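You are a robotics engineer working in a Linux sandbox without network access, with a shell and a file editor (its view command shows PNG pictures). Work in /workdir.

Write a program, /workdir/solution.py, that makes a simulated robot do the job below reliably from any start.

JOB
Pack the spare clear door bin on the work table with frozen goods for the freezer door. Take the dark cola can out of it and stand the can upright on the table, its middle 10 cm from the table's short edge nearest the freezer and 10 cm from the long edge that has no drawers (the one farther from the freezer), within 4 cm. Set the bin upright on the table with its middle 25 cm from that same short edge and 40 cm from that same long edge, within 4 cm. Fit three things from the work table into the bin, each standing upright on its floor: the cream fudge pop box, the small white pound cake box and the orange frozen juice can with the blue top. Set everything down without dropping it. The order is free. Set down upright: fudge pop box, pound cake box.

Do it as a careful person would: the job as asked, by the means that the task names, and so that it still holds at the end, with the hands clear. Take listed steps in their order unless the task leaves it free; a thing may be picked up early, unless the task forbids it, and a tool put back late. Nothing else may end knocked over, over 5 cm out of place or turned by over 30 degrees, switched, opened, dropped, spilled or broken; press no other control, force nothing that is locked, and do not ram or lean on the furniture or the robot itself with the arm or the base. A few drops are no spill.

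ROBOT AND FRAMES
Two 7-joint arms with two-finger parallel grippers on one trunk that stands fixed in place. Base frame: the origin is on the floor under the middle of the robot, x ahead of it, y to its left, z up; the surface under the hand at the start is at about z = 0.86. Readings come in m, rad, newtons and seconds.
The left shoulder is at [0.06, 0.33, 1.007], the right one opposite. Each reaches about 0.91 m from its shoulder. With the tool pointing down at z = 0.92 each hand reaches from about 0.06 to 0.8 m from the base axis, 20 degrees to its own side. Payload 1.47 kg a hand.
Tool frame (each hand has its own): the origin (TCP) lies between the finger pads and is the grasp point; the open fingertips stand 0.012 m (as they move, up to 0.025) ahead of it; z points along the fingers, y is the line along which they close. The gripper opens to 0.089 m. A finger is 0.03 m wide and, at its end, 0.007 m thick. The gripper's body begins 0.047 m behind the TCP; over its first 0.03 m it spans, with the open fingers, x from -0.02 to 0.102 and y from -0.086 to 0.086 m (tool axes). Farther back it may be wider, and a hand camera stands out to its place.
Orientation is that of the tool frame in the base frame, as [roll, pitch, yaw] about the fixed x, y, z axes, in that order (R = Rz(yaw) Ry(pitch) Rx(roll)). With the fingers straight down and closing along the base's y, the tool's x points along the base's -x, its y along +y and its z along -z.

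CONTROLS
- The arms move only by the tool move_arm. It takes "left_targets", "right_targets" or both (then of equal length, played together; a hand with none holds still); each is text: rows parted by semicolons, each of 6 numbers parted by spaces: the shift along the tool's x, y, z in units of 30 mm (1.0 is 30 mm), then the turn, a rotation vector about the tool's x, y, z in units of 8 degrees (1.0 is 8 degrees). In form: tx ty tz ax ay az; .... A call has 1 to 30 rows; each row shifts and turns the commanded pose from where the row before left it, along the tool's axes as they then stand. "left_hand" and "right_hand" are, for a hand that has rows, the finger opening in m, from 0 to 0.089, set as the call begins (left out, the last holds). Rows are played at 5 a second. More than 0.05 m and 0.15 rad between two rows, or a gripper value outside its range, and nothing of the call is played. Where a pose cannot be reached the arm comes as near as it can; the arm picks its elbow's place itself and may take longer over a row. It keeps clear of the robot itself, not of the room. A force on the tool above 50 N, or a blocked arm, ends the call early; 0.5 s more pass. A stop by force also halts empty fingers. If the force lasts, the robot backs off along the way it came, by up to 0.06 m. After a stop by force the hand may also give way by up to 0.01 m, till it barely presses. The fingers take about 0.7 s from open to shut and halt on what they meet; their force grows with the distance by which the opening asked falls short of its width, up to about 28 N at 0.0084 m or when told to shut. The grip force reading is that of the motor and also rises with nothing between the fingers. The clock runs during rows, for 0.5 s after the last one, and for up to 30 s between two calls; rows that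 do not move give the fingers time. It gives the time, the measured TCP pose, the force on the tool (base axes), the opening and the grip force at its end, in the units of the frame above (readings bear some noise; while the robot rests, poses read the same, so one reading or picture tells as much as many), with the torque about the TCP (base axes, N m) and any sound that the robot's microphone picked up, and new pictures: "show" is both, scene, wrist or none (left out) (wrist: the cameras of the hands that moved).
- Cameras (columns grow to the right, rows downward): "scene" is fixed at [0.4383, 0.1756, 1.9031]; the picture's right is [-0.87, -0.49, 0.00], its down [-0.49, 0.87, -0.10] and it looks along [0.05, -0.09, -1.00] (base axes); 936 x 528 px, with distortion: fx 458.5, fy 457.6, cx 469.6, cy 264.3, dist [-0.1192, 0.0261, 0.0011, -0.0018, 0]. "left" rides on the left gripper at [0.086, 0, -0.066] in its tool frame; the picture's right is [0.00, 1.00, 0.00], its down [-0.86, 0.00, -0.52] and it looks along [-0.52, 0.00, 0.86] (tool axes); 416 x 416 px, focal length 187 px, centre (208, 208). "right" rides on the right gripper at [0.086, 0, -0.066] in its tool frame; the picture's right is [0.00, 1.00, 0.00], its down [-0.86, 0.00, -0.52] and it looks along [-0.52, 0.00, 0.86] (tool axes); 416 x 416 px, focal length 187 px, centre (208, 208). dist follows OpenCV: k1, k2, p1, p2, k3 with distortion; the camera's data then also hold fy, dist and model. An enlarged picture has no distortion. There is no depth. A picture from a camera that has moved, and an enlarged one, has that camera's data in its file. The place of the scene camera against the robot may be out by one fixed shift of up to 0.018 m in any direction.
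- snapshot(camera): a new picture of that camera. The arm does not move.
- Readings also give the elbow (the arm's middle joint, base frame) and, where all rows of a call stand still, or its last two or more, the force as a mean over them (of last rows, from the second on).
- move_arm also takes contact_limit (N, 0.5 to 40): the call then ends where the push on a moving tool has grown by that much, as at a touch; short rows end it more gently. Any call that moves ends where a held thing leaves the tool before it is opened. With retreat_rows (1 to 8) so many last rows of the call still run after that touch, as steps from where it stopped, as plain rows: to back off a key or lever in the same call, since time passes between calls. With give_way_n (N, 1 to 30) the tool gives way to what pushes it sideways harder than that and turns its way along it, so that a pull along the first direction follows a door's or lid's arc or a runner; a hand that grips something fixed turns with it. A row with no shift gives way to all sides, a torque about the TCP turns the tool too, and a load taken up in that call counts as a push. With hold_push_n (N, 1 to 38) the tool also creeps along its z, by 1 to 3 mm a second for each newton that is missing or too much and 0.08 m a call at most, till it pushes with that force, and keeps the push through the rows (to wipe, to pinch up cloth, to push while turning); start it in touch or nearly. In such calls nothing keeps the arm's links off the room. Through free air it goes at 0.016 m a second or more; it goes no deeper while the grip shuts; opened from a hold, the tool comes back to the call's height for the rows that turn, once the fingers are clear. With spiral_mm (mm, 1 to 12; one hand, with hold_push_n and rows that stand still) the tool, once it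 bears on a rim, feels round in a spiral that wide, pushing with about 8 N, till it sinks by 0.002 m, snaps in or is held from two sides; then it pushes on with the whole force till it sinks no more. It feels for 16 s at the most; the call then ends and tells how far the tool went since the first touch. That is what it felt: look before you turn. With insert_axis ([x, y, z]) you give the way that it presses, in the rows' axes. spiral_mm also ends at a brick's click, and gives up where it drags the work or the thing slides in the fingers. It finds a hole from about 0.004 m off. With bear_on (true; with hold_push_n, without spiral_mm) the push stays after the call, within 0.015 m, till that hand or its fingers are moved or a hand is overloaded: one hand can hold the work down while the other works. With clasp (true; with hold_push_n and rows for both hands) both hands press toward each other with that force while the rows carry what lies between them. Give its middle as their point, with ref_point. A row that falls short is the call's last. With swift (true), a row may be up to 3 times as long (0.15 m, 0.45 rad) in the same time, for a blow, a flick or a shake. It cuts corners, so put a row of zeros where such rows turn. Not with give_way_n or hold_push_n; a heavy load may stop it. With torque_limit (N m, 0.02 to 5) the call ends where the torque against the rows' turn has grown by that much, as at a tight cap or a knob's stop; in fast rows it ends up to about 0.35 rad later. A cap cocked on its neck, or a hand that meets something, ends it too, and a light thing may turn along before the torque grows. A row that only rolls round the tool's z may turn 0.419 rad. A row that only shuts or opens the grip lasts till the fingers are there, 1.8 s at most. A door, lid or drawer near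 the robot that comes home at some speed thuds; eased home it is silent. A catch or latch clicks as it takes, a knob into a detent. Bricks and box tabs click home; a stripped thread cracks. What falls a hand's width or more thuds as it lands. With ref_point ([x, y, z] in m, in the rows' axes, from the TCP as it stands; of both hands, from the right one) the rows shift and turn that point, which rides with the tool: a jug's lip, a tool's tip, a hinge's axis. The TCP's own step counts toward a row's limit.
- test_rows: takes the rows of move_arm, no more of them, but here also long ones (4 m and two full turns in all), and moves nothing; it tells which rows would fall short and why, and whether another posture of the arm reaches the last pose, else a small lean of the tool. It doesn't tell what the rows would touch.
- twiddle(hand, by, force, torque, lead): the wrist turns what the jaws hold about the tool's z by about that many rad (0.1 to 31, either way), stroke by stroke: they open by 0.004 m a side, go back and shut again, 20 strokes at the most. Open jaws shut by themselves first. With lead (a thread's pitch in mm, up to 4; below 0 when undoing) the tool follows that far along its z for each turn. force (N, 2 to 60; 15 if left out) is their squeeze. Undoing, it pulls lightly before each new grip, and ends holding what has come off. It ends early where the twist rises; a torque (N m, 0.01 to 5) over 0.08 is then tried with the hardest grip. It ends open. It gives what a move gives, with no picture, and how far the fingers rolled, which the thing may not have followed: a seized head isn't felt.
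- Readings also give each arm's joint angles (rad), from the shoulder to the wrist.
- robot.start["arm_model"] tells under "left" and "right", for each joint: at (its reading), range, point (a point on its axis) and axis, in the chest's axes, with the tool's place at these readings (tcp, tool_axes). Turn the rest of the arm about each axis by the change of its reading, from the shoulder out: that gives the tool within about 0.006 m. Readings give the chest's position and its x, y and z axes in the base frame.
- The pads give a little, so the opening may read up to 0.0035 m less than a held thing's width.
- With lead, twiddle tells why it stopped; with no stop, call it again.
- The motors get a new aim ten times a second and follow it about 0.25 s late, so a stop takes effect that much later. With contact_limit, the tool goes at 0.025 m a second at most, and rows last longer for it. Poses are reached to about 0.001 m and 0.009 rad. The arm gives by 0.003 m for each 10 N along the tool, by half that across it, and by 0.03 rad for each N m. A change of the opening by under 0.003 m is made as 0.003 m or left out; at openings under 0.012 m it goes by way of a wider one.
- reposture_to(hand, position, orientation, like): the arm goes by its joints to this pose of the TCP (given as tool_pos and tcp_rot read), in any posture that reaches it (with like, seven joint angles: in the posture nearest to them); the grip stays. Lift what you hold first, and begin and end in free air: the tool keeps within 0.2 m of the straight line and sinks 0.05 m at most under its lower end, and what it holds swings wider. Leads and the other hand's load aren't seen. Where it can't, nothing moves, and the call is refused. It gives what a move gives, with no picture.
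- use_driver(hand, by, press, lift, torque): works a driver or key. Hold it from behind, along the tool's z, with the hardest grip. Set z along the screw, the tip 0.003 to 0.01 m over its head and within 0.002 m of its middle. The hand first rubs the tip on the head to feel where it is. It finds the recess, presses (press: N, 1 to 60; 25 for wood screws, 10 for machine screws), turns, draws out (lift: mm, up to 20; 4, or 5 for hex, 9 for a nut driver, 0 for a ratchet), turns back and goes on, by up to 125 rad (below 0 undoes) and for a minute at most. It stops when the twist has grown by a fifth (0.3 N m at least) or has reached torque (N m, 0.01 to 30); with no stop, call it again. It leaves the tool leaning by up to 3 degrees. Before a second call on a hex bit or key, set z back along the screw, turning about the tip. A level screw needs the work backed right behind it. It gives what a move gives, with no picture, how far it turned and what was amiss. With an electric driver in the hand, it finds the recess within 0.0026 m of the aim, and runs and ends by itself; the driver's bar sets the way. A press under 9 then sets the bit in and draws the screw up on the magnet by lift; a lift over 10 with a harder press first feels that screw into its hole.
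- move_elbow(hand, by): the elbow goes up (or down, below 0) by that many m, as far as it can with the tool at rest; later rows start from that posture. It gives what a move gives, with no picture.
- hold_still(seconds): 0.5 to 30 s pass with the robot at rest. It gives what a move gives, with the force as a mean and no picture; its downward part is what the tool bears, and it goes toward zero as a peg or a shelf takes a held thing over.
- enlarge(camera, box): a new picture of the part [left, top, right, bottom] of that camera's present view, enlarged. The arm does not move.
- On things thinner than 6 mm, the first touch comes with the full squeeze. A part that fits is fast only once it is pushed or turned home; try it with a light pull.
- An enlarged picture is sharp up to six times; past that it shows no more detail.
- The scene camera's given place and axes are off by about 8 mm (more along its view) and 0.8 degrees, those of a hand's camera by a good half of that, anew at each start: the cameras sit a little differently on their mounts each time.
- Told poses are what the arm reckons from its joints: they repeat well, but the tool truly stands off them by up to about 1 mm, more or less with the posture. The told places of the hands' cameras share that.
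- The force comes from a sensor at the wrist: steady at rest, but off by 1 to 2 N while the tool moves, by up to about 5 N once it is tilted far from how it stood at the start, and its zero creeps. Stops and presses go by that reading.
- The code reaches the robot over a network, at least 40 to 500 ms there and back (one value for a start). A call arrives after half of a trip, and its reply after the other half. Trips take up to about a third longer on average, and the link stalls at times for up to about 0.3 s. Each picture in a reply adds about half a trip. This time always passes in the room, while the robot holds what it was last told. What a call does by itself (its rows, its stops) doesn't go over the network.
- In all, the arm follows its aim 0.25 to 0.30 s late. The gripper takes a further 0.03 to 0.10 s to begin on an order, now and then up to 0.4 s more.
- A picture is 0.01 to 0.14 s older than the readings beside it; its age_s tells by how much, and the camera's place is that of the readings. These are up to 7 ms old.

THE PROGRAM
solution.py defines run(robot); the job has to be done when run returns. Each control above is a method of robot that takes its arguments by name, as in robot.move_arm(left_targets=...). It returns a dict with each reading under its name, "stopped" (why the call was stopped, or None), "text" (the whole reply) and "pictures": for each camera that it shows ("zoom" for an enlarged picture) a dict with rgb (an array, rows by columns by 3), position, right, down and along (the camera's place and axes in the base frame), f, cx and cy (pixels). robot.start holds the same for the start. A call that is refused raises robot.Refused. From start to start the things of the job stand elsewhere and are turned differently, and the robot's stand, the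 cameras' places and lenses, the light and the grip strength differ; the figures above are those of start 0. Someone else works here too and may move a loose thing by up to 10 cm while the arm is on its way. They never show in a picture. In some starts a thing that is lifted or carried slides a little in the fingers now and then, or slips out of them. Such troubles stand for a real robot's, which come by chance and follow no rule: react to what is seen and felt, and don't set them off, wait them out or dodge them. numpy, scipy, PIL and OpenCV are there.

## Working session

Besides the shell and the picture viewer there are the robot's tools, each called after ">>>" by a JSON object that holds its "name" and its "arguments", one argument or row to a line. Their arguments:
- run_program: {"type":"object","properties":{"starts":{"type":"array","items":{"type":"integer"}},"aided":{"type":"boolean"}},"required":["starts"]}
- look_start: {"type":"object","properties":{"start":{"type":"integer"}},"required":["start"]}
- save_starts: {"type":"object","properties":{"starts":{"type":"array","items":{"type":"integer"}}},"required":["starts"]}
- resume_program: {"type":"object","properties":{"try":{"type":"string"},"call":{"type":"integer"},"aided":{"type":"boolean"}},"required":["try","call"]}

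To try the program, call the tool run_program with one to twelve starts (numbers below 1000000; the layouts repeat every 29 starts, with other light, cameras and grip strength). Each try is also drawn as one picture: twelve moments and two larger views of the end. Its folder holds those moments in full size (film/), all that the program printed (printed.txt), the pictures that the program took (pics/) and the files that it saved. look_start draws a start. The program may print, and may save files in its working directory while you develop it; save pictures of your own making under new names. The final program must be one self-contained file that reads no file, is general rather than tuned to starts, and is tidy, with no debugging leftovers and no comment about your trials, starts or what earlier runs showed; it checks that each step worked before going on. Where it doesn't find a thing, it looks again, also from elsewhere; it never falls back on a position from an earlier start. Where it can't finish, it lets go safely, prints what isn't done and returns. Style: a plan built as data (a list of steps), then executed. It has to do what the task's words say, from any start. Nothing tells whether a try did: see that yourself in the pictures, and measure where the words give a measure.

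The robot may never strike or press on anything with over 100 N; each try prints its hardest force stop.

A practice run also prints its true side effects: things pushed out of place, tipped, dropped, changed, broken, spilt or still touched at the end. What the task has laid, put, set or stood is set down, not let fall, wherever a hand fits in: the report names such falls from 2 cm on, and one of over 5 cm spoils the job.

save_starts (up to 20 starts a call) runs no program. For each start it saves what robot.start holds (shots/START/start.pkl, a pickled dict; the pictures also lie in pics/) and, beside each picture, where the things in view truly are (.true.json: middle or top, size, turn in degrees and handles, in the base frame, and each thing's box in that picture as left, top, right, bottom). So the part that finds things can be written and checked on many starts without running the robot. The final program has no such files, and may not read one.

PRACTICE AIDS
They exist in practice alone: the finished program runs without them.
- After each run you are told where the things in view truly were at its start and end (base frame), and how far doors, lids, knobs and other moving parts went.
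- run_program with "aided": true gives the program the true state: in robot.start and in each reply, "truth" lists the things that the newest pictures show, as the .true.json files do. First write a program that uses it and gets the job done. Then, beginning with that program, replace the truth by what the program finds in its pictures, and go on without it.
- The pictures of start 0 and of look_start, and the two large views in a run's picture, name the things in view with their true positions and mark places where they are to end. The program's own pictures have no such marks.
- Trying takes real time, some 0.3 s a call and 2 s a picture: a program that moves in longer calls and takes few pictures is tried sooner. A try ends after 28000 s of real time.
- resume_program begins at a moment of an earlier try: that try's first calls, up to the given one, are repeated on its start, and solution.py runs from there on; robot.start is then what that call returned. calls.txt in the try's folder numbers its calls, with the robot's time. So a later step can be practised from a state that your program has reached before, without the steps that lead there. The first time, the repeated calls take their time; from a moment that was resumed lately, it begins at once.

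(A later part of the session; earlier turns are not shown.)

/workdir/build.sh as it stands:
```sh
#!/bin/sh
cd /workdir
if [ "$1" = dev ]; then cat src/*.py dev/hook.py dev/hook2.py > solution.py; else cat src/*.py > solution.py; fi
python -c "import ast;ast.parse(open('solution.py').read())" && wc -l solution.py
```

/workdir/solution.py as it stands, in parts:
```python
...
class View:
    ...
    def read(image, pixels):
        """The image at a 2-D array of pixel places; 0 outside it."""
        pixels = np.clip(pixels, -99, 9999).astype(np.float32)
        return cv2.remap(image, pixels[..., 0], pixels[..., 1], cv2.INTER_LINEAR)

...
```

>>> {"name": "run_program", "arguments": {
  "starts": [253,270,62,149,272,273,252,259],
  "aided": true
}}

```text
start 253: the program ran to its end; ended at 306 s after 172 calls; force stops 0; side effects: none; picture: runs/082_start253/film.png
truly, at the start (base frame, m): drink can middle [0.644, 0.2, 0.921], turned 90.0 degrees; work table top [0.9, 0.2, 0.86], turned 90.0 degrees; door bin middle [0.646, 0.2, 0.908], turned 90.0 degrees; fudge pop box middle [0.604, -0.088, 0.922], turned -13.0 degrees; spare door bin top [0.644, 0.2, 0.863], turned 90.0 degrees; pound cake box middle [0.775, 0.567, 0.922], turned 143.0 degrees; frozen juice can middle [0.297, 0.399, 0.915], turned -94.0 degrees
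truly, at the end (base frame, m): drink can middle [0.303, -0.103, 0.917], turned 91.0 degrees; work table top [0.9, 0.2, 0.86], turned 90.0 degrees; door bin middle [0.454, 0.198, 0.908], turned 90.0 degrees; fudge pop box middle [0.48, 0.202, 0.926], turned -90.0 degrees; spare door bin top [0.451, 0.198, 0.863], turned 90.0 degrees; pound cake box middle [0.418, 0.145, 0.926], turned 90.0 degrees; frozen juice can middle [0.42, 0.256, 0.919], turned -94.0 degrees

start 270: the program ran to its end; ended at 298 s after 180 calls; force stops 0; side effects: none; picture: runs/082_start270/film.png
truly, at the start (base frame, m): drink can middle [0.61, 0.053, 0.921], turned 90.0 degrees; work table top [0.95, 0.1, 0.86], turned 90.0 degrees; door bin middle [0.612, 0.053, 0.908], turned 90.0 degrees; fudge pop box middle [0.564, -0.224, 0.922], turned 151.0 degrees; spare door bin top [0.61, 0.053, 0.863], turned 90.0 degrees; pound cake box middle [0.818, 0.422, 0.922], turned 65.0 degrees; frozen juice can middle [0.549, 0.462, 0.915], turned 177.0 degrees
truly, at the end (base frame, m): drink can middle [0.35, -0.2, 0.917], turned 89.0 degrees; work table top [0.95, 0.1, 0.86], turned 90.0 degrees; door bin middle [0.498, 0.1, 0.908], turned 90.0 degrees; fudge pop box middle [0.525, 0.106, 0.926], turned -90.0 degrees; pound cake box middle [0.466, 0.044, 0.926], turned 90.0 degrees; frozen juice can middle [0.465, 0.159, 0.919], turned 176.0 degrees
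truly, parts that move: cloth drawer slides from 0 (shut) to 360 (open) mm: -0 at the start, -0 to -0 on the way, -0 at the end

start 62: the program ran to its end; ended at 468 s after 253 calls; force stops 0; side effects: none; picture: runs/082_start62/film.png
truly, at the start (base frame, m): drink can middle [0.56, 0.034, 0.921], turned 90.0 degrees; work table top [0.9, 0.1, 0.86], turned 90.0 degrees; door bin middle [0.563, 0.034, 0.908], turned 90.0 degrees; fudge pop box middle [0.609, -0.192, 0.922], turned 27.0 degrees; spare door bin top [0.56, 0.034, 0.863], turned 90.0 degrees; pound cake box middle [0.697, 0.38, 0.897], turned 50.0 degrees; frozen juice can middle [0.547, 0.431, 0.915], turned 98.0 degrees
truly, at the end (base frame, m): drink can middle [0.301, -0.201, 0.917], turned 90.0 degrees; work table top [0.9, 0.1, 0.86], turned 90.0 degrees; door bin middle [0.453, 0.101, 0.908], turned 90.0 degrees; fudge pop box middle [0.484, 0.105, 0.926], turned 90.0 degrees; spare door bin top [0.451, 0.101, 0.863], turned 90.0 degrees; pound cake box middle [0.419, 0.046, 0.926], turned -90.0 degrees; frozen juice can middle [0.418, 0.157, 0.919], turned 99.0 degrees
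truly, parts that move: cloth drawer slides from 0 (shut) to 360 (open) mm: -0 at the start, -0 to -0 on the way, -0 at the end

start 149: the program ran to its end; ended at 432 s after 260 calls; force stops 0; side effects: none; picture: runs/082_start149/film.png
truly, at the start (base frame, m): drink can middle [0.56, 0.034, 0.921], turned 90.0 degrees; work table top [0.9, 0.1, 0.86], turned 90.0 degrees; door bin middle [0.563, 0.034, 0.908], turned 90.0 degrees; fudge pop box middle [0.609, -0.192, 0.922], turned 27.0 degrees; spare door bin top [0.56, 0.034, 0.863], turned 90.0 degrees; pound cake box middle [0.697, 0.38, 0.897], turned 50.0 degrees; frozen juice can middle [0.547, 0.431, 0.915], turned 98.0 degrees
truly, at the end (base frame, m): drink can middle [0.302, -0.201, 0.917], turned 91.0 degrees; work table top [0.9, 0.1, 0.86], turned 90.0 degrees; door bin middle [0.452, 0.1, 0.908], turned 90.0 degrees; fudge pop box middle [0.481, 0.106, 0.926], turned 90.0 degrees; spare door bin top [0.45, 0.1, 0.863], turned 90.0 degrees; pound cake box middle [0.418, 0.043, 0.926], turned -90.0 degrees; frozen juice can middle [0.418, 0.156, 0.919], turned 98.0 degrees
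truly, parts that move: cloth drawer slides from 0 (shut) to 360 (open) mm: -0 at the start, -0 to -0 on the way, -0 at the end

start 272: the program ran to its end; ended at 316 s after 178 calls; force stops 0; side effects: none; picture: runs/082_start272/film.png
truly, at the start (base frame, m): drink can middle [0.607, 0.15, 0.921], turned 90.0 degrees; work table top [0.9, 0.15, 0.86], turned 90.0 degrees; door bin middle [0.609, 0.15, 0.908], turned 90.0 degrees; fudge pop box middle [0.526, -0.06, 0.922], turned 178.0 degrees; spare door bin top [0.607, 0.15, 0.863], turned 90.0 degrees; pound cake box middle [0.656, 0.417, 0.922], turned -21.0 degrees; frozen juice can middle [0.453, 0.494, 0.915], turned -89.0 degrees
truly, at the end (base frame, m): drink can middle [0.302, -0.151, 0.917], turned 91.0 degrees; work table top [0.9, 0.15, 0.86], turned 90.0 degrees; door bin middle [0.451, 0.151, 0.908], turned 91.0 degrees; fudge pop box middle [0.479, 0.159, 0.926], turned 91.0 degrees; spare door bin top [0.449, 0.151, 0.863], turned 91.0 degrees; pound cake box middle [0.415, 0.097, 0.926], turned -89.0 degrees; frozen juice can middle [0.417, 0.209, 0.919], turned -89.0 degrees
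truly, parts that move: cloth drawer slides from 0 (shut) to 360 (open) mm: -0 at the start, -0 to -0 on the way, -0 at the end

start 273: the program ran to its end; ended at 333 s after 173 calls; force stops 0; side effects: none; picture: runs/082_start273/film.png
truly, at the start (base frame, m): drink can middle [0.56, 0.08, 0.921], turned 90.0 degrees; work table top [0.9, 0.15, 0.86], turned 90.0 degrees; door bin middle [0.562, 0.08, 0.908], turned 90.0 degrees; fudge pop box middle [0.544, -0.141, 0.922], turned -3.0 degrees; spare door bin top [0.56, 0.08, 0.863], turned 90.0 degrees; pound cake box middle [0.682, 0.43, 0.922], turned 160.0 degrees; frozen juice can middle [0.309, 0.189, 0.915], turned -8.0 degrees
truly, at the end (base frame, m): drink can middle [0.303, -0.151, 0.917], turned 90.0 degrees; work table top [0.9, 0.15, 0.86], turned 90.0 degrees; door bin middle [0.452, 0.15, 0.908], turned 90.0 degrees; fudge pop box middle [0.478, 0.155, 0.926], turned -90.0 degrees; spare door bin top [0.449, 0.15, 0.863], turned 90.0 degrees; pound cake box middle [0.416, 0.095, 0.926], turned 90.0 degrees; frozen juice can middle [0.419, 0.208, 0.919], turned -8.0 degrees
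truly, parts that move: cloth drawer slides from 0 (shut) to 360 (open) mm: -0 at the start, -0 to -0 on the way, -0 at the end

start 252: the program ran to its end; ended at 296 s after 173 calls; force stops 0; side effects: none; picture: runs/082_start252/film.png
truly, at the start (base frame, m): drink can middle [0.56, 0.204, 0.921], turned 90.0 degrees; work table top [0.9, 0.15, 0.86], turned 90.0 degrees; door bin middle [0.562, 0.204, 0.908], turned 90.0 degrees; fudge pop box middle [0.491, -0.114, 0.922], turned 101.0 degrees; spare door bin top [0.56, 0.204, 0.863], turned 90.0 degrees; pound cake box middle [0.475, 0.512, 0.922], turned 85.0 degrees; frozen juice can middle [0.352, 0.399, 0.915], turned 178.0 degrees
truly, at the end (base frame, m): drink can middle [0.303, -0.151, 0.917], turned 89.0 degrees; work table top [0.9, 0.15, 0.86], turned 90.0 degrees; door bin middle [0.449, 0.147, 0.908], turned 91.0 degrees; fudge pop box middle [0.476, 0.151, 0.926], turned 91.0 degrees; spare door bin top [0.446, 0.147, 0.863], turned 91.0 degrees; pound cake box middle [0.414, 0.093, 0.926], turned 91.0 degrees; frozen juice can middle [0.414, 0.206, 0.919], turned 178.0 degrees
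truly, parts that move: cloth drawer slides from 0 (shut) to 360 (open) mm: -0 at the start, -0 to -0 on the way, -0 at the end

start 259: the program ran to its end; ended at 338 s after 174 calls; force stops 0; side effects: none; picture: runs/082_start259/film.png
truly, at the start (base frame, m): drink can middle [0.601, 0.1, 0.921], turned 90.0 degrees; work table top [0.9, 0.1, 0.86], turned 90.0 degrees; door bin middle [0.603, 0.1, 0.908], turned 90.0 degrees; fudge pop box middle [0.582, -0.157, 0.922], turned -61.0 degrees; spare door bin top [0.601, 0.1, 0.863], turned 90.0 degrees; pound cake box middle [0.72, 0.411, 0.922], turned -123.0 degrees; frozen juice can middle [0.254, 0.409, 0.915], turned -85.0 degrees
truly, at the end (base frame, m): drink can middle [0.301, -0.201, 0.917], turned 113.0 degrees; work table top [0.9, 0.1, 0.86], turned 90.0 degrees; door bin middle [0.452, 0.098, 0.908], turned 90.0 degrees; fudge pop box middle [0.481, 0.108, 0.926], turned -90.0 degrees; spare door bin top [0.449, 0.098, 0.863], turned 90.0 degrees; pound cake box middle [0.415, 0.044, 0.926], turned -90.0 degrees; frozen juice can middle [0.418, 0.155, 0.919], turned -84.0 degrees
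truly, parts that move: cloth drawer slides from 0 (shut) to 360 (open) mm: -0 at the start, -0 to -0 on the way, -0 at the end
```

```bash
cd /workdir && python dev/odd.py '082*' | cut -c1-150; python dev/x18.py 82 14; ./build.sh; awk 'length>120' solution.py; python -m pyflakes solution.py 2>&1 | head; diff dev/solution_079.py solution.py | grep '^[<>]' | cut -c1-125 | grep '^>'
```

```text
== 082_start149
128 218.9 load cake slid [-1.6 0.6 -4.5] 4 deg err [-2. -0.4 4.9 0. ] tilt 86/90 0.67/33 0.56/39 0.56/39 0.54/39 w 0.0429 3.4N
133 226.0 touch [ 0.2 -0.6 17.4] [-0.4 -0.1 -2.4]
196 317.1 STOP move_arm stopped in row 1 (left hand): the held thing left the tool; the commanded pose is now the []
== 082_start252
== 082_start253
== 082_start259
== 082_start270
127 220.0 STOP move_arm stopped in row 16 (left hand): the held thing left the tool; the commanded pose is now the []
== 082_start272
 54 119.1 TRUTH bin [0.609, 0.15, 0.908] 90.0 -> [0.668, 0.17, 0.908] 99.0 tilt 0
== 082_start273
== 082_start62
12
082_start149 0.05 (-0.5,1.1) 2.5@43.2 3.1@42.9 bounces 2 loosened 0 slide 0 ['2.4']
082_start149 0.075 (0.0,0.0) 3.2@65.3 bounces 3 loosened 0 slide 0 ['2.4']
082_start272 0.075 (0.0,0.0) 3.2@65.4 bounces 1 loosened 0 slide 1 ['2.5']
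082_start149 0.05 (0.0,0.0) 3.4@43.2 bounces 1 loosened 0 slide 0 ['3.4']
082_start252 0.075 (0.0,0.0) 3.7@65.1 bounces 0 loosened 0 slide 0 ['2.1']
082_start270 0.075 (-0.5,-0.5) 3.7@63.1 bounces 1 loosened 1 slide 5 ['2.7', '3.6']
082_start62 0.075 (0.0,-0.0) 3.7@64.4 bounces 0 loosened 0 slide 1 ['3.0']
082_start259 0.075 (-0.2,-0.2) 3.9@65.1 bounces 0 loosened 0 slide 0 ['2.7']
082_start273 0.075 (0.0,0.0) 3.9@65.3 bounces 0 loosened 0 slide -0 ['2.2']
082_start62 0.05 (0.0,0.0) 3.1@43.6 4.0@42.4 bounces 0 loosened 0 slide 0 ['3.6']
082_start62 0.05 (-0.5,1.1) 4.0@42.4 bounces 1 loosened 0 slide 0 ['4.5']
082_start253 0.075 (-0.5,-0.5) 4.2@64.3 bounces 0 loosened 0 slide 1 ['3.3']
6 2
[]
1860 solution.py
python3.13: No module named pyflakes
>     def slack_along(self, waypoints):
>         """The least room that the postures have once the hand has left the first waypoint."""
>         return self.postures(trace(waypoints, 0.06, 0.4)[1:])[1].min()
>             fallen = thing.place is not None and thing.upright and abs(place[2, 2]) < 0.5
>             merit -= 0.12 * fallen
>         for swing in (0, 0.15, -0.15, 0.35, -0.35, 0.6, -0.6):
>             for sag in np.arange(0, 0.04, 0.008):
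>                 start = frame(-sag * UP) @ tool @ frame(axes=turn([0, swing, 0])) @ held
>                 place, support, _ = fit(shape, views, start, IN_FINGERS, tool[:3, :3], self.opaque(thing))
>                 if support > best + 0.09:
>                     best, thing.place = support, place
> LEVELS = TABLE_Z + np.r_[np.arange(0.1, 0.3, 0.025), 0.33, 0.37, 0.42]
>     The yaw is that of its x axis, or of its top if it lies.  It comes down off
>     to one side by lead, and moves across at lead_height, so that it meets no
>     rim on its way into a tight place.
>     def alters(self, thing):
>         """Whether it would get the thing elsewhere or another side up."""
>         return np.linalg.norm((self.foot - thing.place[:3, 3])[:2]) > 0.04 or self.up @ thing.resting_side < 0.9
> 
>             axis, period = (0, thing.symmetry) if self.up[2] > 0.9 else (2, PI)
>             yaws = self.yaw - heading(tool_axes(poses[0]) @ held[:3, axis]) + np.arange(0, 6.28, period)
>     @property
>     def least_slack(self):
>         """A plan keeps some reach in reserve, on which the arm may draw once it has the thing."""
>         return -0.05 if self.taken else LEAST_SLACK
> 
> def find_route(arm, start, end, points, relief, least_slack=0):
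>     for z in LEVELS[LEVELS > min(start[2], end[2])]:
>         corners = [raised(pose, max(z - pose[2], 0)) for pose in (start, end)]
>         corners += [np.r_[place, z, (start[3:] + end[3:]) / 2] for place in DETOURS]
>         slacks = arm.postures(np.array(corners))[1]
>         up, over, *vias = ([corner] if slack > least_slack else [] for corner, slack in zip(corners, slacks))
>         middles = [up, over, up + over] + [middle for via in vias if via for middle in (via, up + via + over)]
>         ways += [[start, *middle, end] for middle in middles if middle]
>             if (all(relief.room_along(way, some) >= wanted for some in (points[::7], points)) and
>                     arm.slack_along(way) > least_slack):
> def clear_above(hold, pose, points, relief):
>     rooms *= np.cumprod(hold.arm.postures(poses)[1] > hold.least_slack)
> def find_holds(thing, up, arms, riders=(), lift=0):
>     """The holds within reach in which a thing can be raised by lift, and put down with a given direction up."""
>         slacks = np.min([arm.postures(some)[1] for some in (poses, hovers, raised(poses, lift))], axis=0)
>             if (slack := slacks[option[1].arm][k]) > option[1].least_slack:
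>         if not room or (cost := cost + 0.0011 / hold.room + 0.0008 / room) + cramp(slack) >= least:
>         (start, at_start), (end, at_end) = (clear_above(hold, pose, points, relief)
>         if (min(at_start, at_end) >= (0.002 if hold.taken else 0.008) and
>                 (way := find_route(arm, start, end, points, relief, hold.least_slack))):
>             way = [start] + way
>             cost += 30 * (Relief.MARGINS[-1] - relief.room_along(way, points)) + cramp(min(slack, arm.slack_along(way)))
>             if cost < least:
>                 best, least = Transfer(hold, goal, landing, way), cost
>             if lane.room_along([hold.grip, landing], points) and arm.slack_along([hold.grip, landing]) > 0:
> NUDGES = 0.03 * np.array([(0, 0, 1, 0, 0), (-1, 0, 0, 0, 0), (0, 1, 0, 0, 0), (0, -1, 0, 0, 0), (1, 0, 0, 0, 0)])
> GRIP_DEMANDS = (0.95, 0.88, 0.65, 0.5)
>         """Take the hand to a pose; from a cramped place it first edges into the open."""
>         relief, points, nearby = self.relief(arm), gripper_points(opening), arm.pose + NUDGES
>         start = max([arm.pose, *nearby[arm.postures(nearby)[1] > 0]], key=lambda at: relief.room_along([at], points))
>         way = find_route(arm, start, arm.unwound(pose), points, relief)
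>         arm.go(start, *way, opening=opening)
>             if arm.slack_along([pose, end]) > 0:
>             poses = SURVEY[arm.side] + shift
>             poses = poses[arm.postures(poses)[1] > 0]
>     def free_spots(self, thing, up):
>         """Goals on the table where a thing can wait, handy to the arm that is nearer to the bin.
> 
>         Those with room for it at any yaw come first.  If it stays lying, it is laid
>         across the arm's line and with room for a leaning hand, so that it can be stood up.
>         """
>         relief, radius = self.bench.relief([thing], self.reserved), np.linalg.norm(thing.half) + 0.04 * (up is not UP)
>         outlines = {None: np.vstack([ring(share * radius, 0.025) for share in (0.3, 0.6, 1)])}
>         for yaw in (0, PI / 2) if thing.symmetry and up is UP else ():
>             outlines[yaw] = outward(Goal(0.025 * UP, yaw).place(thing), thing.skin)
>         for yaw, outline in outlines.items():
>             free = (spot for spot in spots
>                     if self.bench.inland(spot + outline).min() > 0.01 and relief.room(spot + outline) >= 0.022)
>             for spot in islice(free, 0, 60, 4):
>                 yield Goal(spot, yaw if up is UP else heading(spot - shoulder) + PI / 2, up)
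>         lift = Bin.BACK_HEIGHT + 0.015 if thing in bench.riders(bench.bin) else 0
>         for up in (UP,) if thing.resting_side[2] > 0.9 else (UP, thing.resting_side):
>             holds = [hold] if hold else find_holds(thing, up, arms, lift=lift)
>             waits = ([goal] for goal in self.free_spots(thing, up) if hold or goal.alters(thing))
>     """Make one move toward a step: find its thing, clear its goal, or move its thing, if need be after a neighbour."""
>         finger_room = 0 if other.upright else 0.025
>         if gap < step.gap + finger_room and other not in (bench.bin, *bench.riders(thing)):
>         worker.bring(thing, lambda: step.goals(bench))
```

```bash
cd /workdir && ./build.sh && wc -l solution.py && python -c "import ast;ast.parse(open('solution.py').read());print('ok')" && grep -n -i -E "truth|pickle|open\(|hook|debug" solution.py | head; cp solution.py dev/solution_083.py; rm -rf dev/src_083; cp -r src dev/src_083
```

```text
1860 solution.py
1860 solution.py
ok
```

>>> {"name": "run_program", "arguments": {
  "starts": [500,501,502,503,504,505,506,507,508,509,526,528]
}}

```text
start 500: the program ran to its end; ended at 306 s after 180 calls; force stops 0; side effects: none; picture: runs/083_start500/film.png
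truly, at the start (base frame, m): drink can middle [0.56, 0.13, 0.921], turned 90.0 degrees; work table top [0.9, 0.1, 0.86], turned 90.0 degrees; door bin middle [0.562, 0.13, 0.908], turned 90.0 degrees; fudge pop box middle [0.55, -0.19, 0.922], turned -114.0 degrees; spare door bin top [0.56, 0.13, 0.863], turned 90.0 degrees; pound cake box middle [0.67, 0.435, 0.922], turned 150.0 degrees; frozen juice can middle [0.432, 0.348, 0.915], turned -3.0 degrees
truly, at the end (base frame, m): drink can middle [0.301, -0.202, 0.917], turned 90.0 degrees; work table top [0.9, 0.1, 0.86], turned 90.0 degrees; door bin middle [0.448, 0.101, 0.908], turned 90.0 degrees; fudge pop box middle [0.472, 0.107, 0.926], turned -89.0 degrees; spare door bin top [0.446, 0.101, 0.863], turned 90.0 degrees; pound cake box middle [0.412, 0.046, 0.926], turned 90.0 degrees; frozen juice can middle [0.414, 0.157, 0.919], turned -1.0 degrees
truly, parts that move: cloth drawer slides from 0 (shut) to 360 (open) mm: -0 at the start, -0 to -0 on the way, -0 at the end

start 501: the program ran to its end; ended at 315 s after 211 calls; force stops 0; side effects: none; picture: runs/083_start501/film.png
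truly, at the start (base frame, m): drink can middle [0.675, 0.1, 0.921], turned 90.0 degrees; work table top [0.95, 0.1, 0.86], turned 90.0 degrees; door bin middle [0.678, 0.1, 0.908], turned 90.0 degrees; fudge pop box middle [0.546, -0.145, 0.922], turned -31.0 degrees; spare door bin top [0.675, 0.1, 0.863], turned 90.0 degrees; pound cake box middle [0.895, 0.453, 0.922], turned 104.0 degrees; frozen juice can middle [0.344, 0.267, 0.915], turned -76.0 degrees; chicken bite box middle [0.955, -0.19, 0.995], turned 176.0 degrees
truly, at the end (base frame, m): drink can middle [0.351, -0.199, 0.917], turned 45.0 degrees; work table top [0.95, 0.1, 0.86], turned 90.0 degrees; door bin middle [0.502, 0.103, 0.908], turned 91.0 degrees; fudge pop box middle [0.531, 0.108, 0.926], turned -89.0 degrees; spare door bin top [0.5, 0.103, 0.863], turned 91.0 degrees; pound cake box middle [0.467, 0.047, 0.926], turned 90.0 degrees; frozen juice can middle [0.468, 0.16, 0.919], turned -76.0 degrees
truly, parts that move: cloth drawer slides from 0 (shut) to 360 (open) mm: -0 at the start, -0 to -0 on the way, -0 at the end

start 502: the program ran to its end; ended at 320 s after 196 calls; force stops 0; side effects: none; picture: runs/083_start502/film.png
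truly, at the start (base frame, m): drink can middle [0.61, 0.053, 0.921], turned 90.0 degrees; work table top [0.95, 0.1, 0.86], turned 90.0 degrees; door bin middle [0.612, 0.053, 0.908], turned 90.0 degrees; fudge pop box middle [0.564, -0.224, 0.922], turned 151.0 degrees; spare door bin top [0.61, 0.053, 0.863], turned 90.0 degrees; pound cake box middle [0.818, 0.422, 0.922], turned 65.0 degrees; frozen juice can middle [0.549, 0.462, 0.915], turned 177.0 degrees
truly, at the end (base frame, m): drink can middle [0.352, -0.198, 0.917], turned 89.0 degrees; work table top [0.95, 0.1, 0.86], turned 90.0 degrees; door bin middle [0.503, 0.103, 0.908], turned 90.0 degrees; fudge pop box middle [0.532, 0.111, 0.926], turned -89.0 degrees; spare door bin top [0.5, 0.103, 0.863], turned 90.0 degrees; pound cake box middle [0.468, 0.047, 0.926], turned 90.0 degrees; frozen juice can middle [0.469, 0.16, 0.919], turned 177.0 degrees
truly, parts that move: cloth drawer slides from 0 (shut) to 360 (open) mm: -0 at the start, -0 to -0 on the way, -0 at the end

start 503: the program ran to its end; ended at 360 s after 175 calls; force stops 0; side effects: none; picture: runs/083_start503/film.png
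truly, at the start (base frame, m): drink can middle [0.56, 0.135, 0.921], turned 90.0 degrees; work table top [0.9, 0.1, 0.86], turned 90.0 degrees; door bin middle [0.562, 0.135, 0.908], turned 90.0 degrees; fudge pop box middle [0.283, -0.054, 0.922], turned -89.0 degrees; spare door bin top [0.56, 0.135, 0.863], turned 90.0 degrees; pound cake box middle [0.643, 0.464, 0.922], turned 41.0 degrees; frozen juice can middle [0.452, 0.352, 0.915], turned 2.0 degrees
truly, at the end (base frame, m): drink can middle [0.302, -0.201, 0.917], turned 112.0 degrees; work table top [0.9, 0.1, 0.86], turned 90.0 degrees; door bin middle [0.453, 0.101, 0.908], turned 90.0 degrees; fudge pop box middle [0.481, 0.106, 0.926], turned -90.0 degrees; spare door bin top [0.45, 0.101, 0.863], turned 90.0 degrees; pound cake box middle [0.417, 0.047, 0.926], turned -90.0 degrees; frozen juice can middle [0.419, 0.159, 0.919], turned 2.0 degrees
truly, parts that move: cloth drawer slides from 0 (shut) to 360 (open) mm: -0 at the start, -0 to -0 on the way, -0 at the end

start 504: the program ran to its end; ended at 321 s after 178 calls; force stops 0; side effects: none; picture: runs/083_start504/film.png
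truly, at the start (base frame, m): drink can middle [0.607, 0.15, 0.921], turned 90.0 degrees; work table top [0.9, 0.15, 0.86], turned 90.0 degrees; door bin middle [0.609, 0.15, 0.908], turned 90.0 degrees; fudge pop box middle [0.526, -0.06, 0.922], turned 178.0 degrees; spare door bin top [0.607, 0.15, 0.863], turned 90.0 degrees; pound cake box middle [0.656, 0.417, 0.922], turned -21.0 degrees; frozen juice can middle [0.453, 0.494, 0.915], turned -89.0 degrees
truly, at the end (base frame, m): drink can middle [0.299, -0.15, 0.917], turned 91.0 degrees; work table top [0.9, 0.15, 0.86], turned 90.0 degrees; door bin middle [0.452, 0.148, 0.908], turned 90.0 degrees; fudge pop box middle [0.48, 0.153, 0.926], turned 90.0 degrees; spare door bin top [0.449, 0.148, 0.863], turned 90.0 degrees; pound cake box middle [0.417, 0.094, 0.926], turned -90.0 degrees; frozen juice can middle [0.418, 0.206, 0.919], turned -88.0 degrees
truly, parts that move: cloth drawer slides from 0 (shut) to 360 (open) mm: -0 at the start, -0 to -0 on the way, -0 at the end

start 505: the program ran to its end; ended at 279 s after 173 calls; force stops 0; side effects: none; picture: runs/083_start505/film.png
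truly, at the start (base frame, m): drink can middle [0.56, 0.08, 0.921], turned 90.0 degrees; work table top [0.9, 0.15, 0.86], turned 90.0 degrees; door bin middle [0.562, 0.08, 0.908], turned 90.0 degrees; fudge pop box middle [0.544, -0.141, 0.922], turned -3.0 degrees; spare door bin top [0.56, 0.08, 0.863], turned 90.0 degrees; pound cake box middle [0.682, 0.43, 0.922], turned 160.0 degrees; frozen juice can middle [0.309, 0.189, 0.915], turned -8.0 degrees
truly, at the end (base frame, m): drink can middle [0.303, -0.151, 0.917], turned 91.0 degrees; work table top [0.9, 0.15, 0.86], turned 90.0 degrees; door bin middle [0.45, 0.15, 0.908], turned 90.0 degrees; fudge pop box middle [0.477, 0.153, 0.926], turned -90.0 degrees; spare door bin top [0.448, 0.15, 0.863], turned 90.0 degrees; pound cake box middle [0.414, 0.095, 0.926], turned 90.0 degrees; frozen juice can middle [0.416, 0.21, 0.919], turned -7.0 degrees
truly, parts that move: cloth drawer slides from 0 (shut) to 360 (open) mm: -0 at the start, -0 to -0 on the way, -0 at the end

start 506: the program ran to its end; ended at 298 s after 174 calls; force stops 0; side effects: none; picture: runs/083_start506/film.png
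truly, at the start (base frame, m): drink can middle [0.56, 0.047, 0.921], turned 90.0 degrees; work table top [0.9, 0.1, 0.86], turned 90.0 degrees; door bin middle [0.562, 0.047, 0.908], turned 90.0 degrees; fudge pop box middle [0.462, -0.177, 0.922], turned 172.0 degrees; spare door bin top [0.56, 0.047, 0.863], turned 90.0 degrees; pound cake box middle [0.407, 0.447, 0.922], turned -159.0 degrees; frozen juice can middle [0.544, 0.388, 0.915], turned -94.0 degrees
truly, at the end (base frame, m): drink can middle [0.303, -0.199, 0.917], turned 90.0 degrees; work table top [0.9, 0.1, 0.86], turned 90.0 degrees; door bin middle [0.452, 0.1, 0.908], turned 90.0 degrees; fudge pop box middle [0.483, 0.109, 0.926], turned -90.0 degrees; spare door bin top [0.45, 0.1, 0.863], turned 90.0 degrees; pound cake box middle [0.416, 0.044, 0.926], turned -90.0 degrees; frozen juice can middle [0.418, 0.158, 0.919], turned -93.0 degrees
truly, parts that move: cloth drawer slides from 0 (shut) to 360 (open) mm: -0 at the start, -0 to -0 on the way, -0 at the end

start 507: the program ran to its end; ended at 353 s after 191 calls; force stops 0; side effects: none; picture: runs/083_start507/film.png
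truly, at the start (base frame, m): drink can middle [0.56, 0.07, 0.921], turned 90.0 degrees; work table top [0.9, 0.1, 0.86], turned 90.0 degrees; door bin middle [0.562, 0.07, 0.908], turned 90.0 degrees; fudge pop box middle [0.49, -0.214, 0.922], turned -32.0 degrees; spare door bin top [0.56, 0.07, 0.863], turned 90.0 degrees; pound cake box middle [0.75, 0.358, 0.922], turned 119.0 degrees; frozen juice can middle [0.388, 0.366, 0.915], turned -79.0 degrees
truly, at the end (base frame, m): drink can middle [0.302, -0.202, 0.917], turned 89.0 degrees; work table top [0.9, 0.1, 0.86], turned 90.0 degrees; door bin middle [0.451, 0.099, 0.908], turned 90.0 degrees; fudge pop box middle [0.478, 0.105, 0.926], turned 90.0 degrees; spare door bin top [0.448, 0.099, 0.863], turned 90.0 degrees; pound cake box middle [0.416, 0.044, 0.926], turned 90.0 degrees; frozen juice can middle [0.416, 0.158, 0.919], turned -79.0 degrees
truly, parts that move: cloth drawer slides from 0 (shut) to 360 (open) mm: -0 at the start, -0 to -0 on the way, -0 at the end

start 508: the program ran to its end; ended at 397 s after 233 calls; force stops 0; side effects: none; picture: runs/083_start508/film.png
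truly, at the start (base frame, m): drink can middle [0.61, 0.108, 0.921], turned 90.0 degrees; work table top [0.95, 0.15, 0.86], turned 90.0 degrees; door bin middle [0.612, 0.108, 0.908], turned 90.0 degrees; fudge pop box middle [0.439, -0.147, 0.922], turned 87.0 degrees; spare door bin top [0.61, 0.108, 0.863], turned 90.0 degrees; pound cake box middle [0.831, 0.335, 0.922], turned -145.0 degrees; frozen juice can middle [0.384, 0.214, 0.915], turned -92.0 degrees
truly, at the end (base frame, m): drink can middle [0.352, -0.149, 0.917], turned 89.0 degrees; work table top [0.95, 0.15, 0.86], turned 90.0 degrees; door bin middle [0.502, 0.151, 0.908], turned 91.0 degrees; fudge pop box middle [0.53, 0.153, 0.926], turned -89.0 degrees; pound cake box middle [0.467, 0.094, 0.926], turned -89.0 degrees; frozen juice can middle [0.467, 0.209, 0.919], turned -93.0 degrees
truly, parts that move: cloth drawer slides from 0 (shut) to 360 (open) mm: -0 at the start, -0 to -0 on the way, -0 at the end; kitchen scale tare button slides from 0 (shut) to 2 (open) mm: -0 at the start, -0 to -0 on the way, -0 at the end

start 509: the program ran to its end; ended at 351 s after 198 calls; force stops 0; side effects: none; picture: runs/083_start509/film.png
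truly, at the start (base frame, m): drink can middle [0.666, 0.1, 0.921], turned 90.0 degrees; work table top [0.9, 0.1, 0.86], turned 90.0 degrees; door bin middle [0.668, 0.1, 0.908], turned 90.0 degrees; fudge pop box middle [0.764, -0.163, 0.922], turned -125.0 degrees; pound cake box middle [0.707, 0.423, 0.922], turned -155.0 degrees; frozen juice can middle [0.511, 0.329, 0.915], turned 4.0 degrees; cloth drawer middle [0.582, 0.299, 0.734], slid to -0.0 (shut 0.0, open 0.36)
truly, at the end (base frame, m): drink can middle [0.301, -0.2, 0.917], turned 67.0 degrees; work table top [0.9, 0.1, 0.86], turned 90.0 degrees; door bin middle [0.451, 0.101, 0.908], turned 91.0 degrees; fudge pop box middle [0.477, 0.108, 0.926], turned -89.0 degrees; spare door bin top [0.448, 0.101, 0.863], turned 91.0 degrees; pound cake box middle [0.416, 0.045, 0.926], turned -90.0 degrees; frozen juice can middle [0.417, 0.16, 0.919], turned -18.0 degrees
truly, parts that move: cloth drawer slides from 0 (shut) to 360 (open) mm: -0 at the start, -0 to -0 on the way, -0 at the end; kitchen scale tare button slides from 0 (shut) to 2 (open) mm: -0 at the start, -0 to -0 on the way, -0 at the end

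start 526: the program ran to its end; ended at 426 s after 268 calls; force stops 0; side effects: none; picture: runs/083_start526/film.png
truly, at the start (base frame, m): drink can middle [0.56, 0.034, 0.921], turned 90.0 degrees; work table top [0.9, 0.1, 0.86], turned 90.0 degrees; door bin middle [0.563, 0.034, 0.908], turned 90.0 degrees; fudge pop box middle [0.609, -0.192, 0.922], turned 27.0 degrees; spare door bin top [0.56, 0.034, 0.863], turned 90.0 degrees; pound cake box middle [0.697, 0.38, 0.897], turned 50.0 degrees; frozen juice can middle [0.547, 0.431, 0.915], turned 98.0 degrees
truly, at the end (base frame, m): drink can middle [0.305, -0.199, 0.917], turned 91.0 degrees; work table top [0.9, 0.1, 0.86], turned 90.0 degrees; door bin middle [0.455, 0.102, 0.908], turned 90.0 degrees; fudge pop box middle [0.481, 0.108, 0.926], turned 90.0 degrees; spare door bin top [0.452, 0.102, 0.863], turned 90.0 degrees; pound cake box middle [0.421, 0.046, 0.926], turned -90.0 degrees; frozen juice can middle [0.42, 0.162, 0.919], turned 98.0 degrees
truly, parts that move: cloth drawer slides from 0 (shut) to 360 (open) mm: -0 at the start, -0 to -0 on the way, -0 at the end

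start 528: the program ran to its end; ended at 455 s after 233 calls; force stops 0; side effects: none; picture: runs/083_start528/film.png
truly, at the start (base frame, m): drink can middle [0.56, 0.033, 0.921], turned 90.0 degrees; work table top [0.9, 0.1, 0.86], turned 90.0 degrees; door bin middle [0.562, 0.033, 0.908], turned 90.0 degrees; fudge pop box middle [0.53, -0.241, 0.922], turned -10.0 degrees; spare door bin top [0.56, 0.033, 0.863], turned 90.0 degrees; pound cake box middle [0.684, 0.34, 0.922], turned 19.0 degrees; frozen juice can middle [0.627, 0.296, 0.891], turned -164.0 degrees
truly, at the end (base frame, m): drink can middle [0.301, -0.201, 0.917], turned 89.0 degrees; work table top [0.9, 0.1, 0.86], turned 90.0 degrees; door bin middle [0.45, 0.099, 0.908], turned 90.0 degrees; fudge pop box middle [0.479, 0.102, 0.926], turned 90.0 degrees; spare door bin top [0.448, 0.099, 0.863], turned 90.0 degrees; pound cake box middle [0.414, 0.043, 0.926], turned 90.0 degrees; frozen juice can middle [0.416, 0.156, 0.919], turned 99.0 degrees
truly, parts that move: cloth drawer slides from 0 (shut) to 360 (open) mm: -0 at the start, -0 to -0 on the way, -0 at the end
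```

```bash
cd /workdir && for d in runs/083_start*; do echo "== $d"; cat $d/printed.txt; done
```

```text
== runs/083_start500
== runs/083_start501
== runs/083_start502
== runs/083_start503
== runs/083_start504
== runs/083_start505
== runs/083_start506
== runs/083_start507
== runs/083_start508
== runs/083_start509
== runs/083_start526
== runs/083_start528
```

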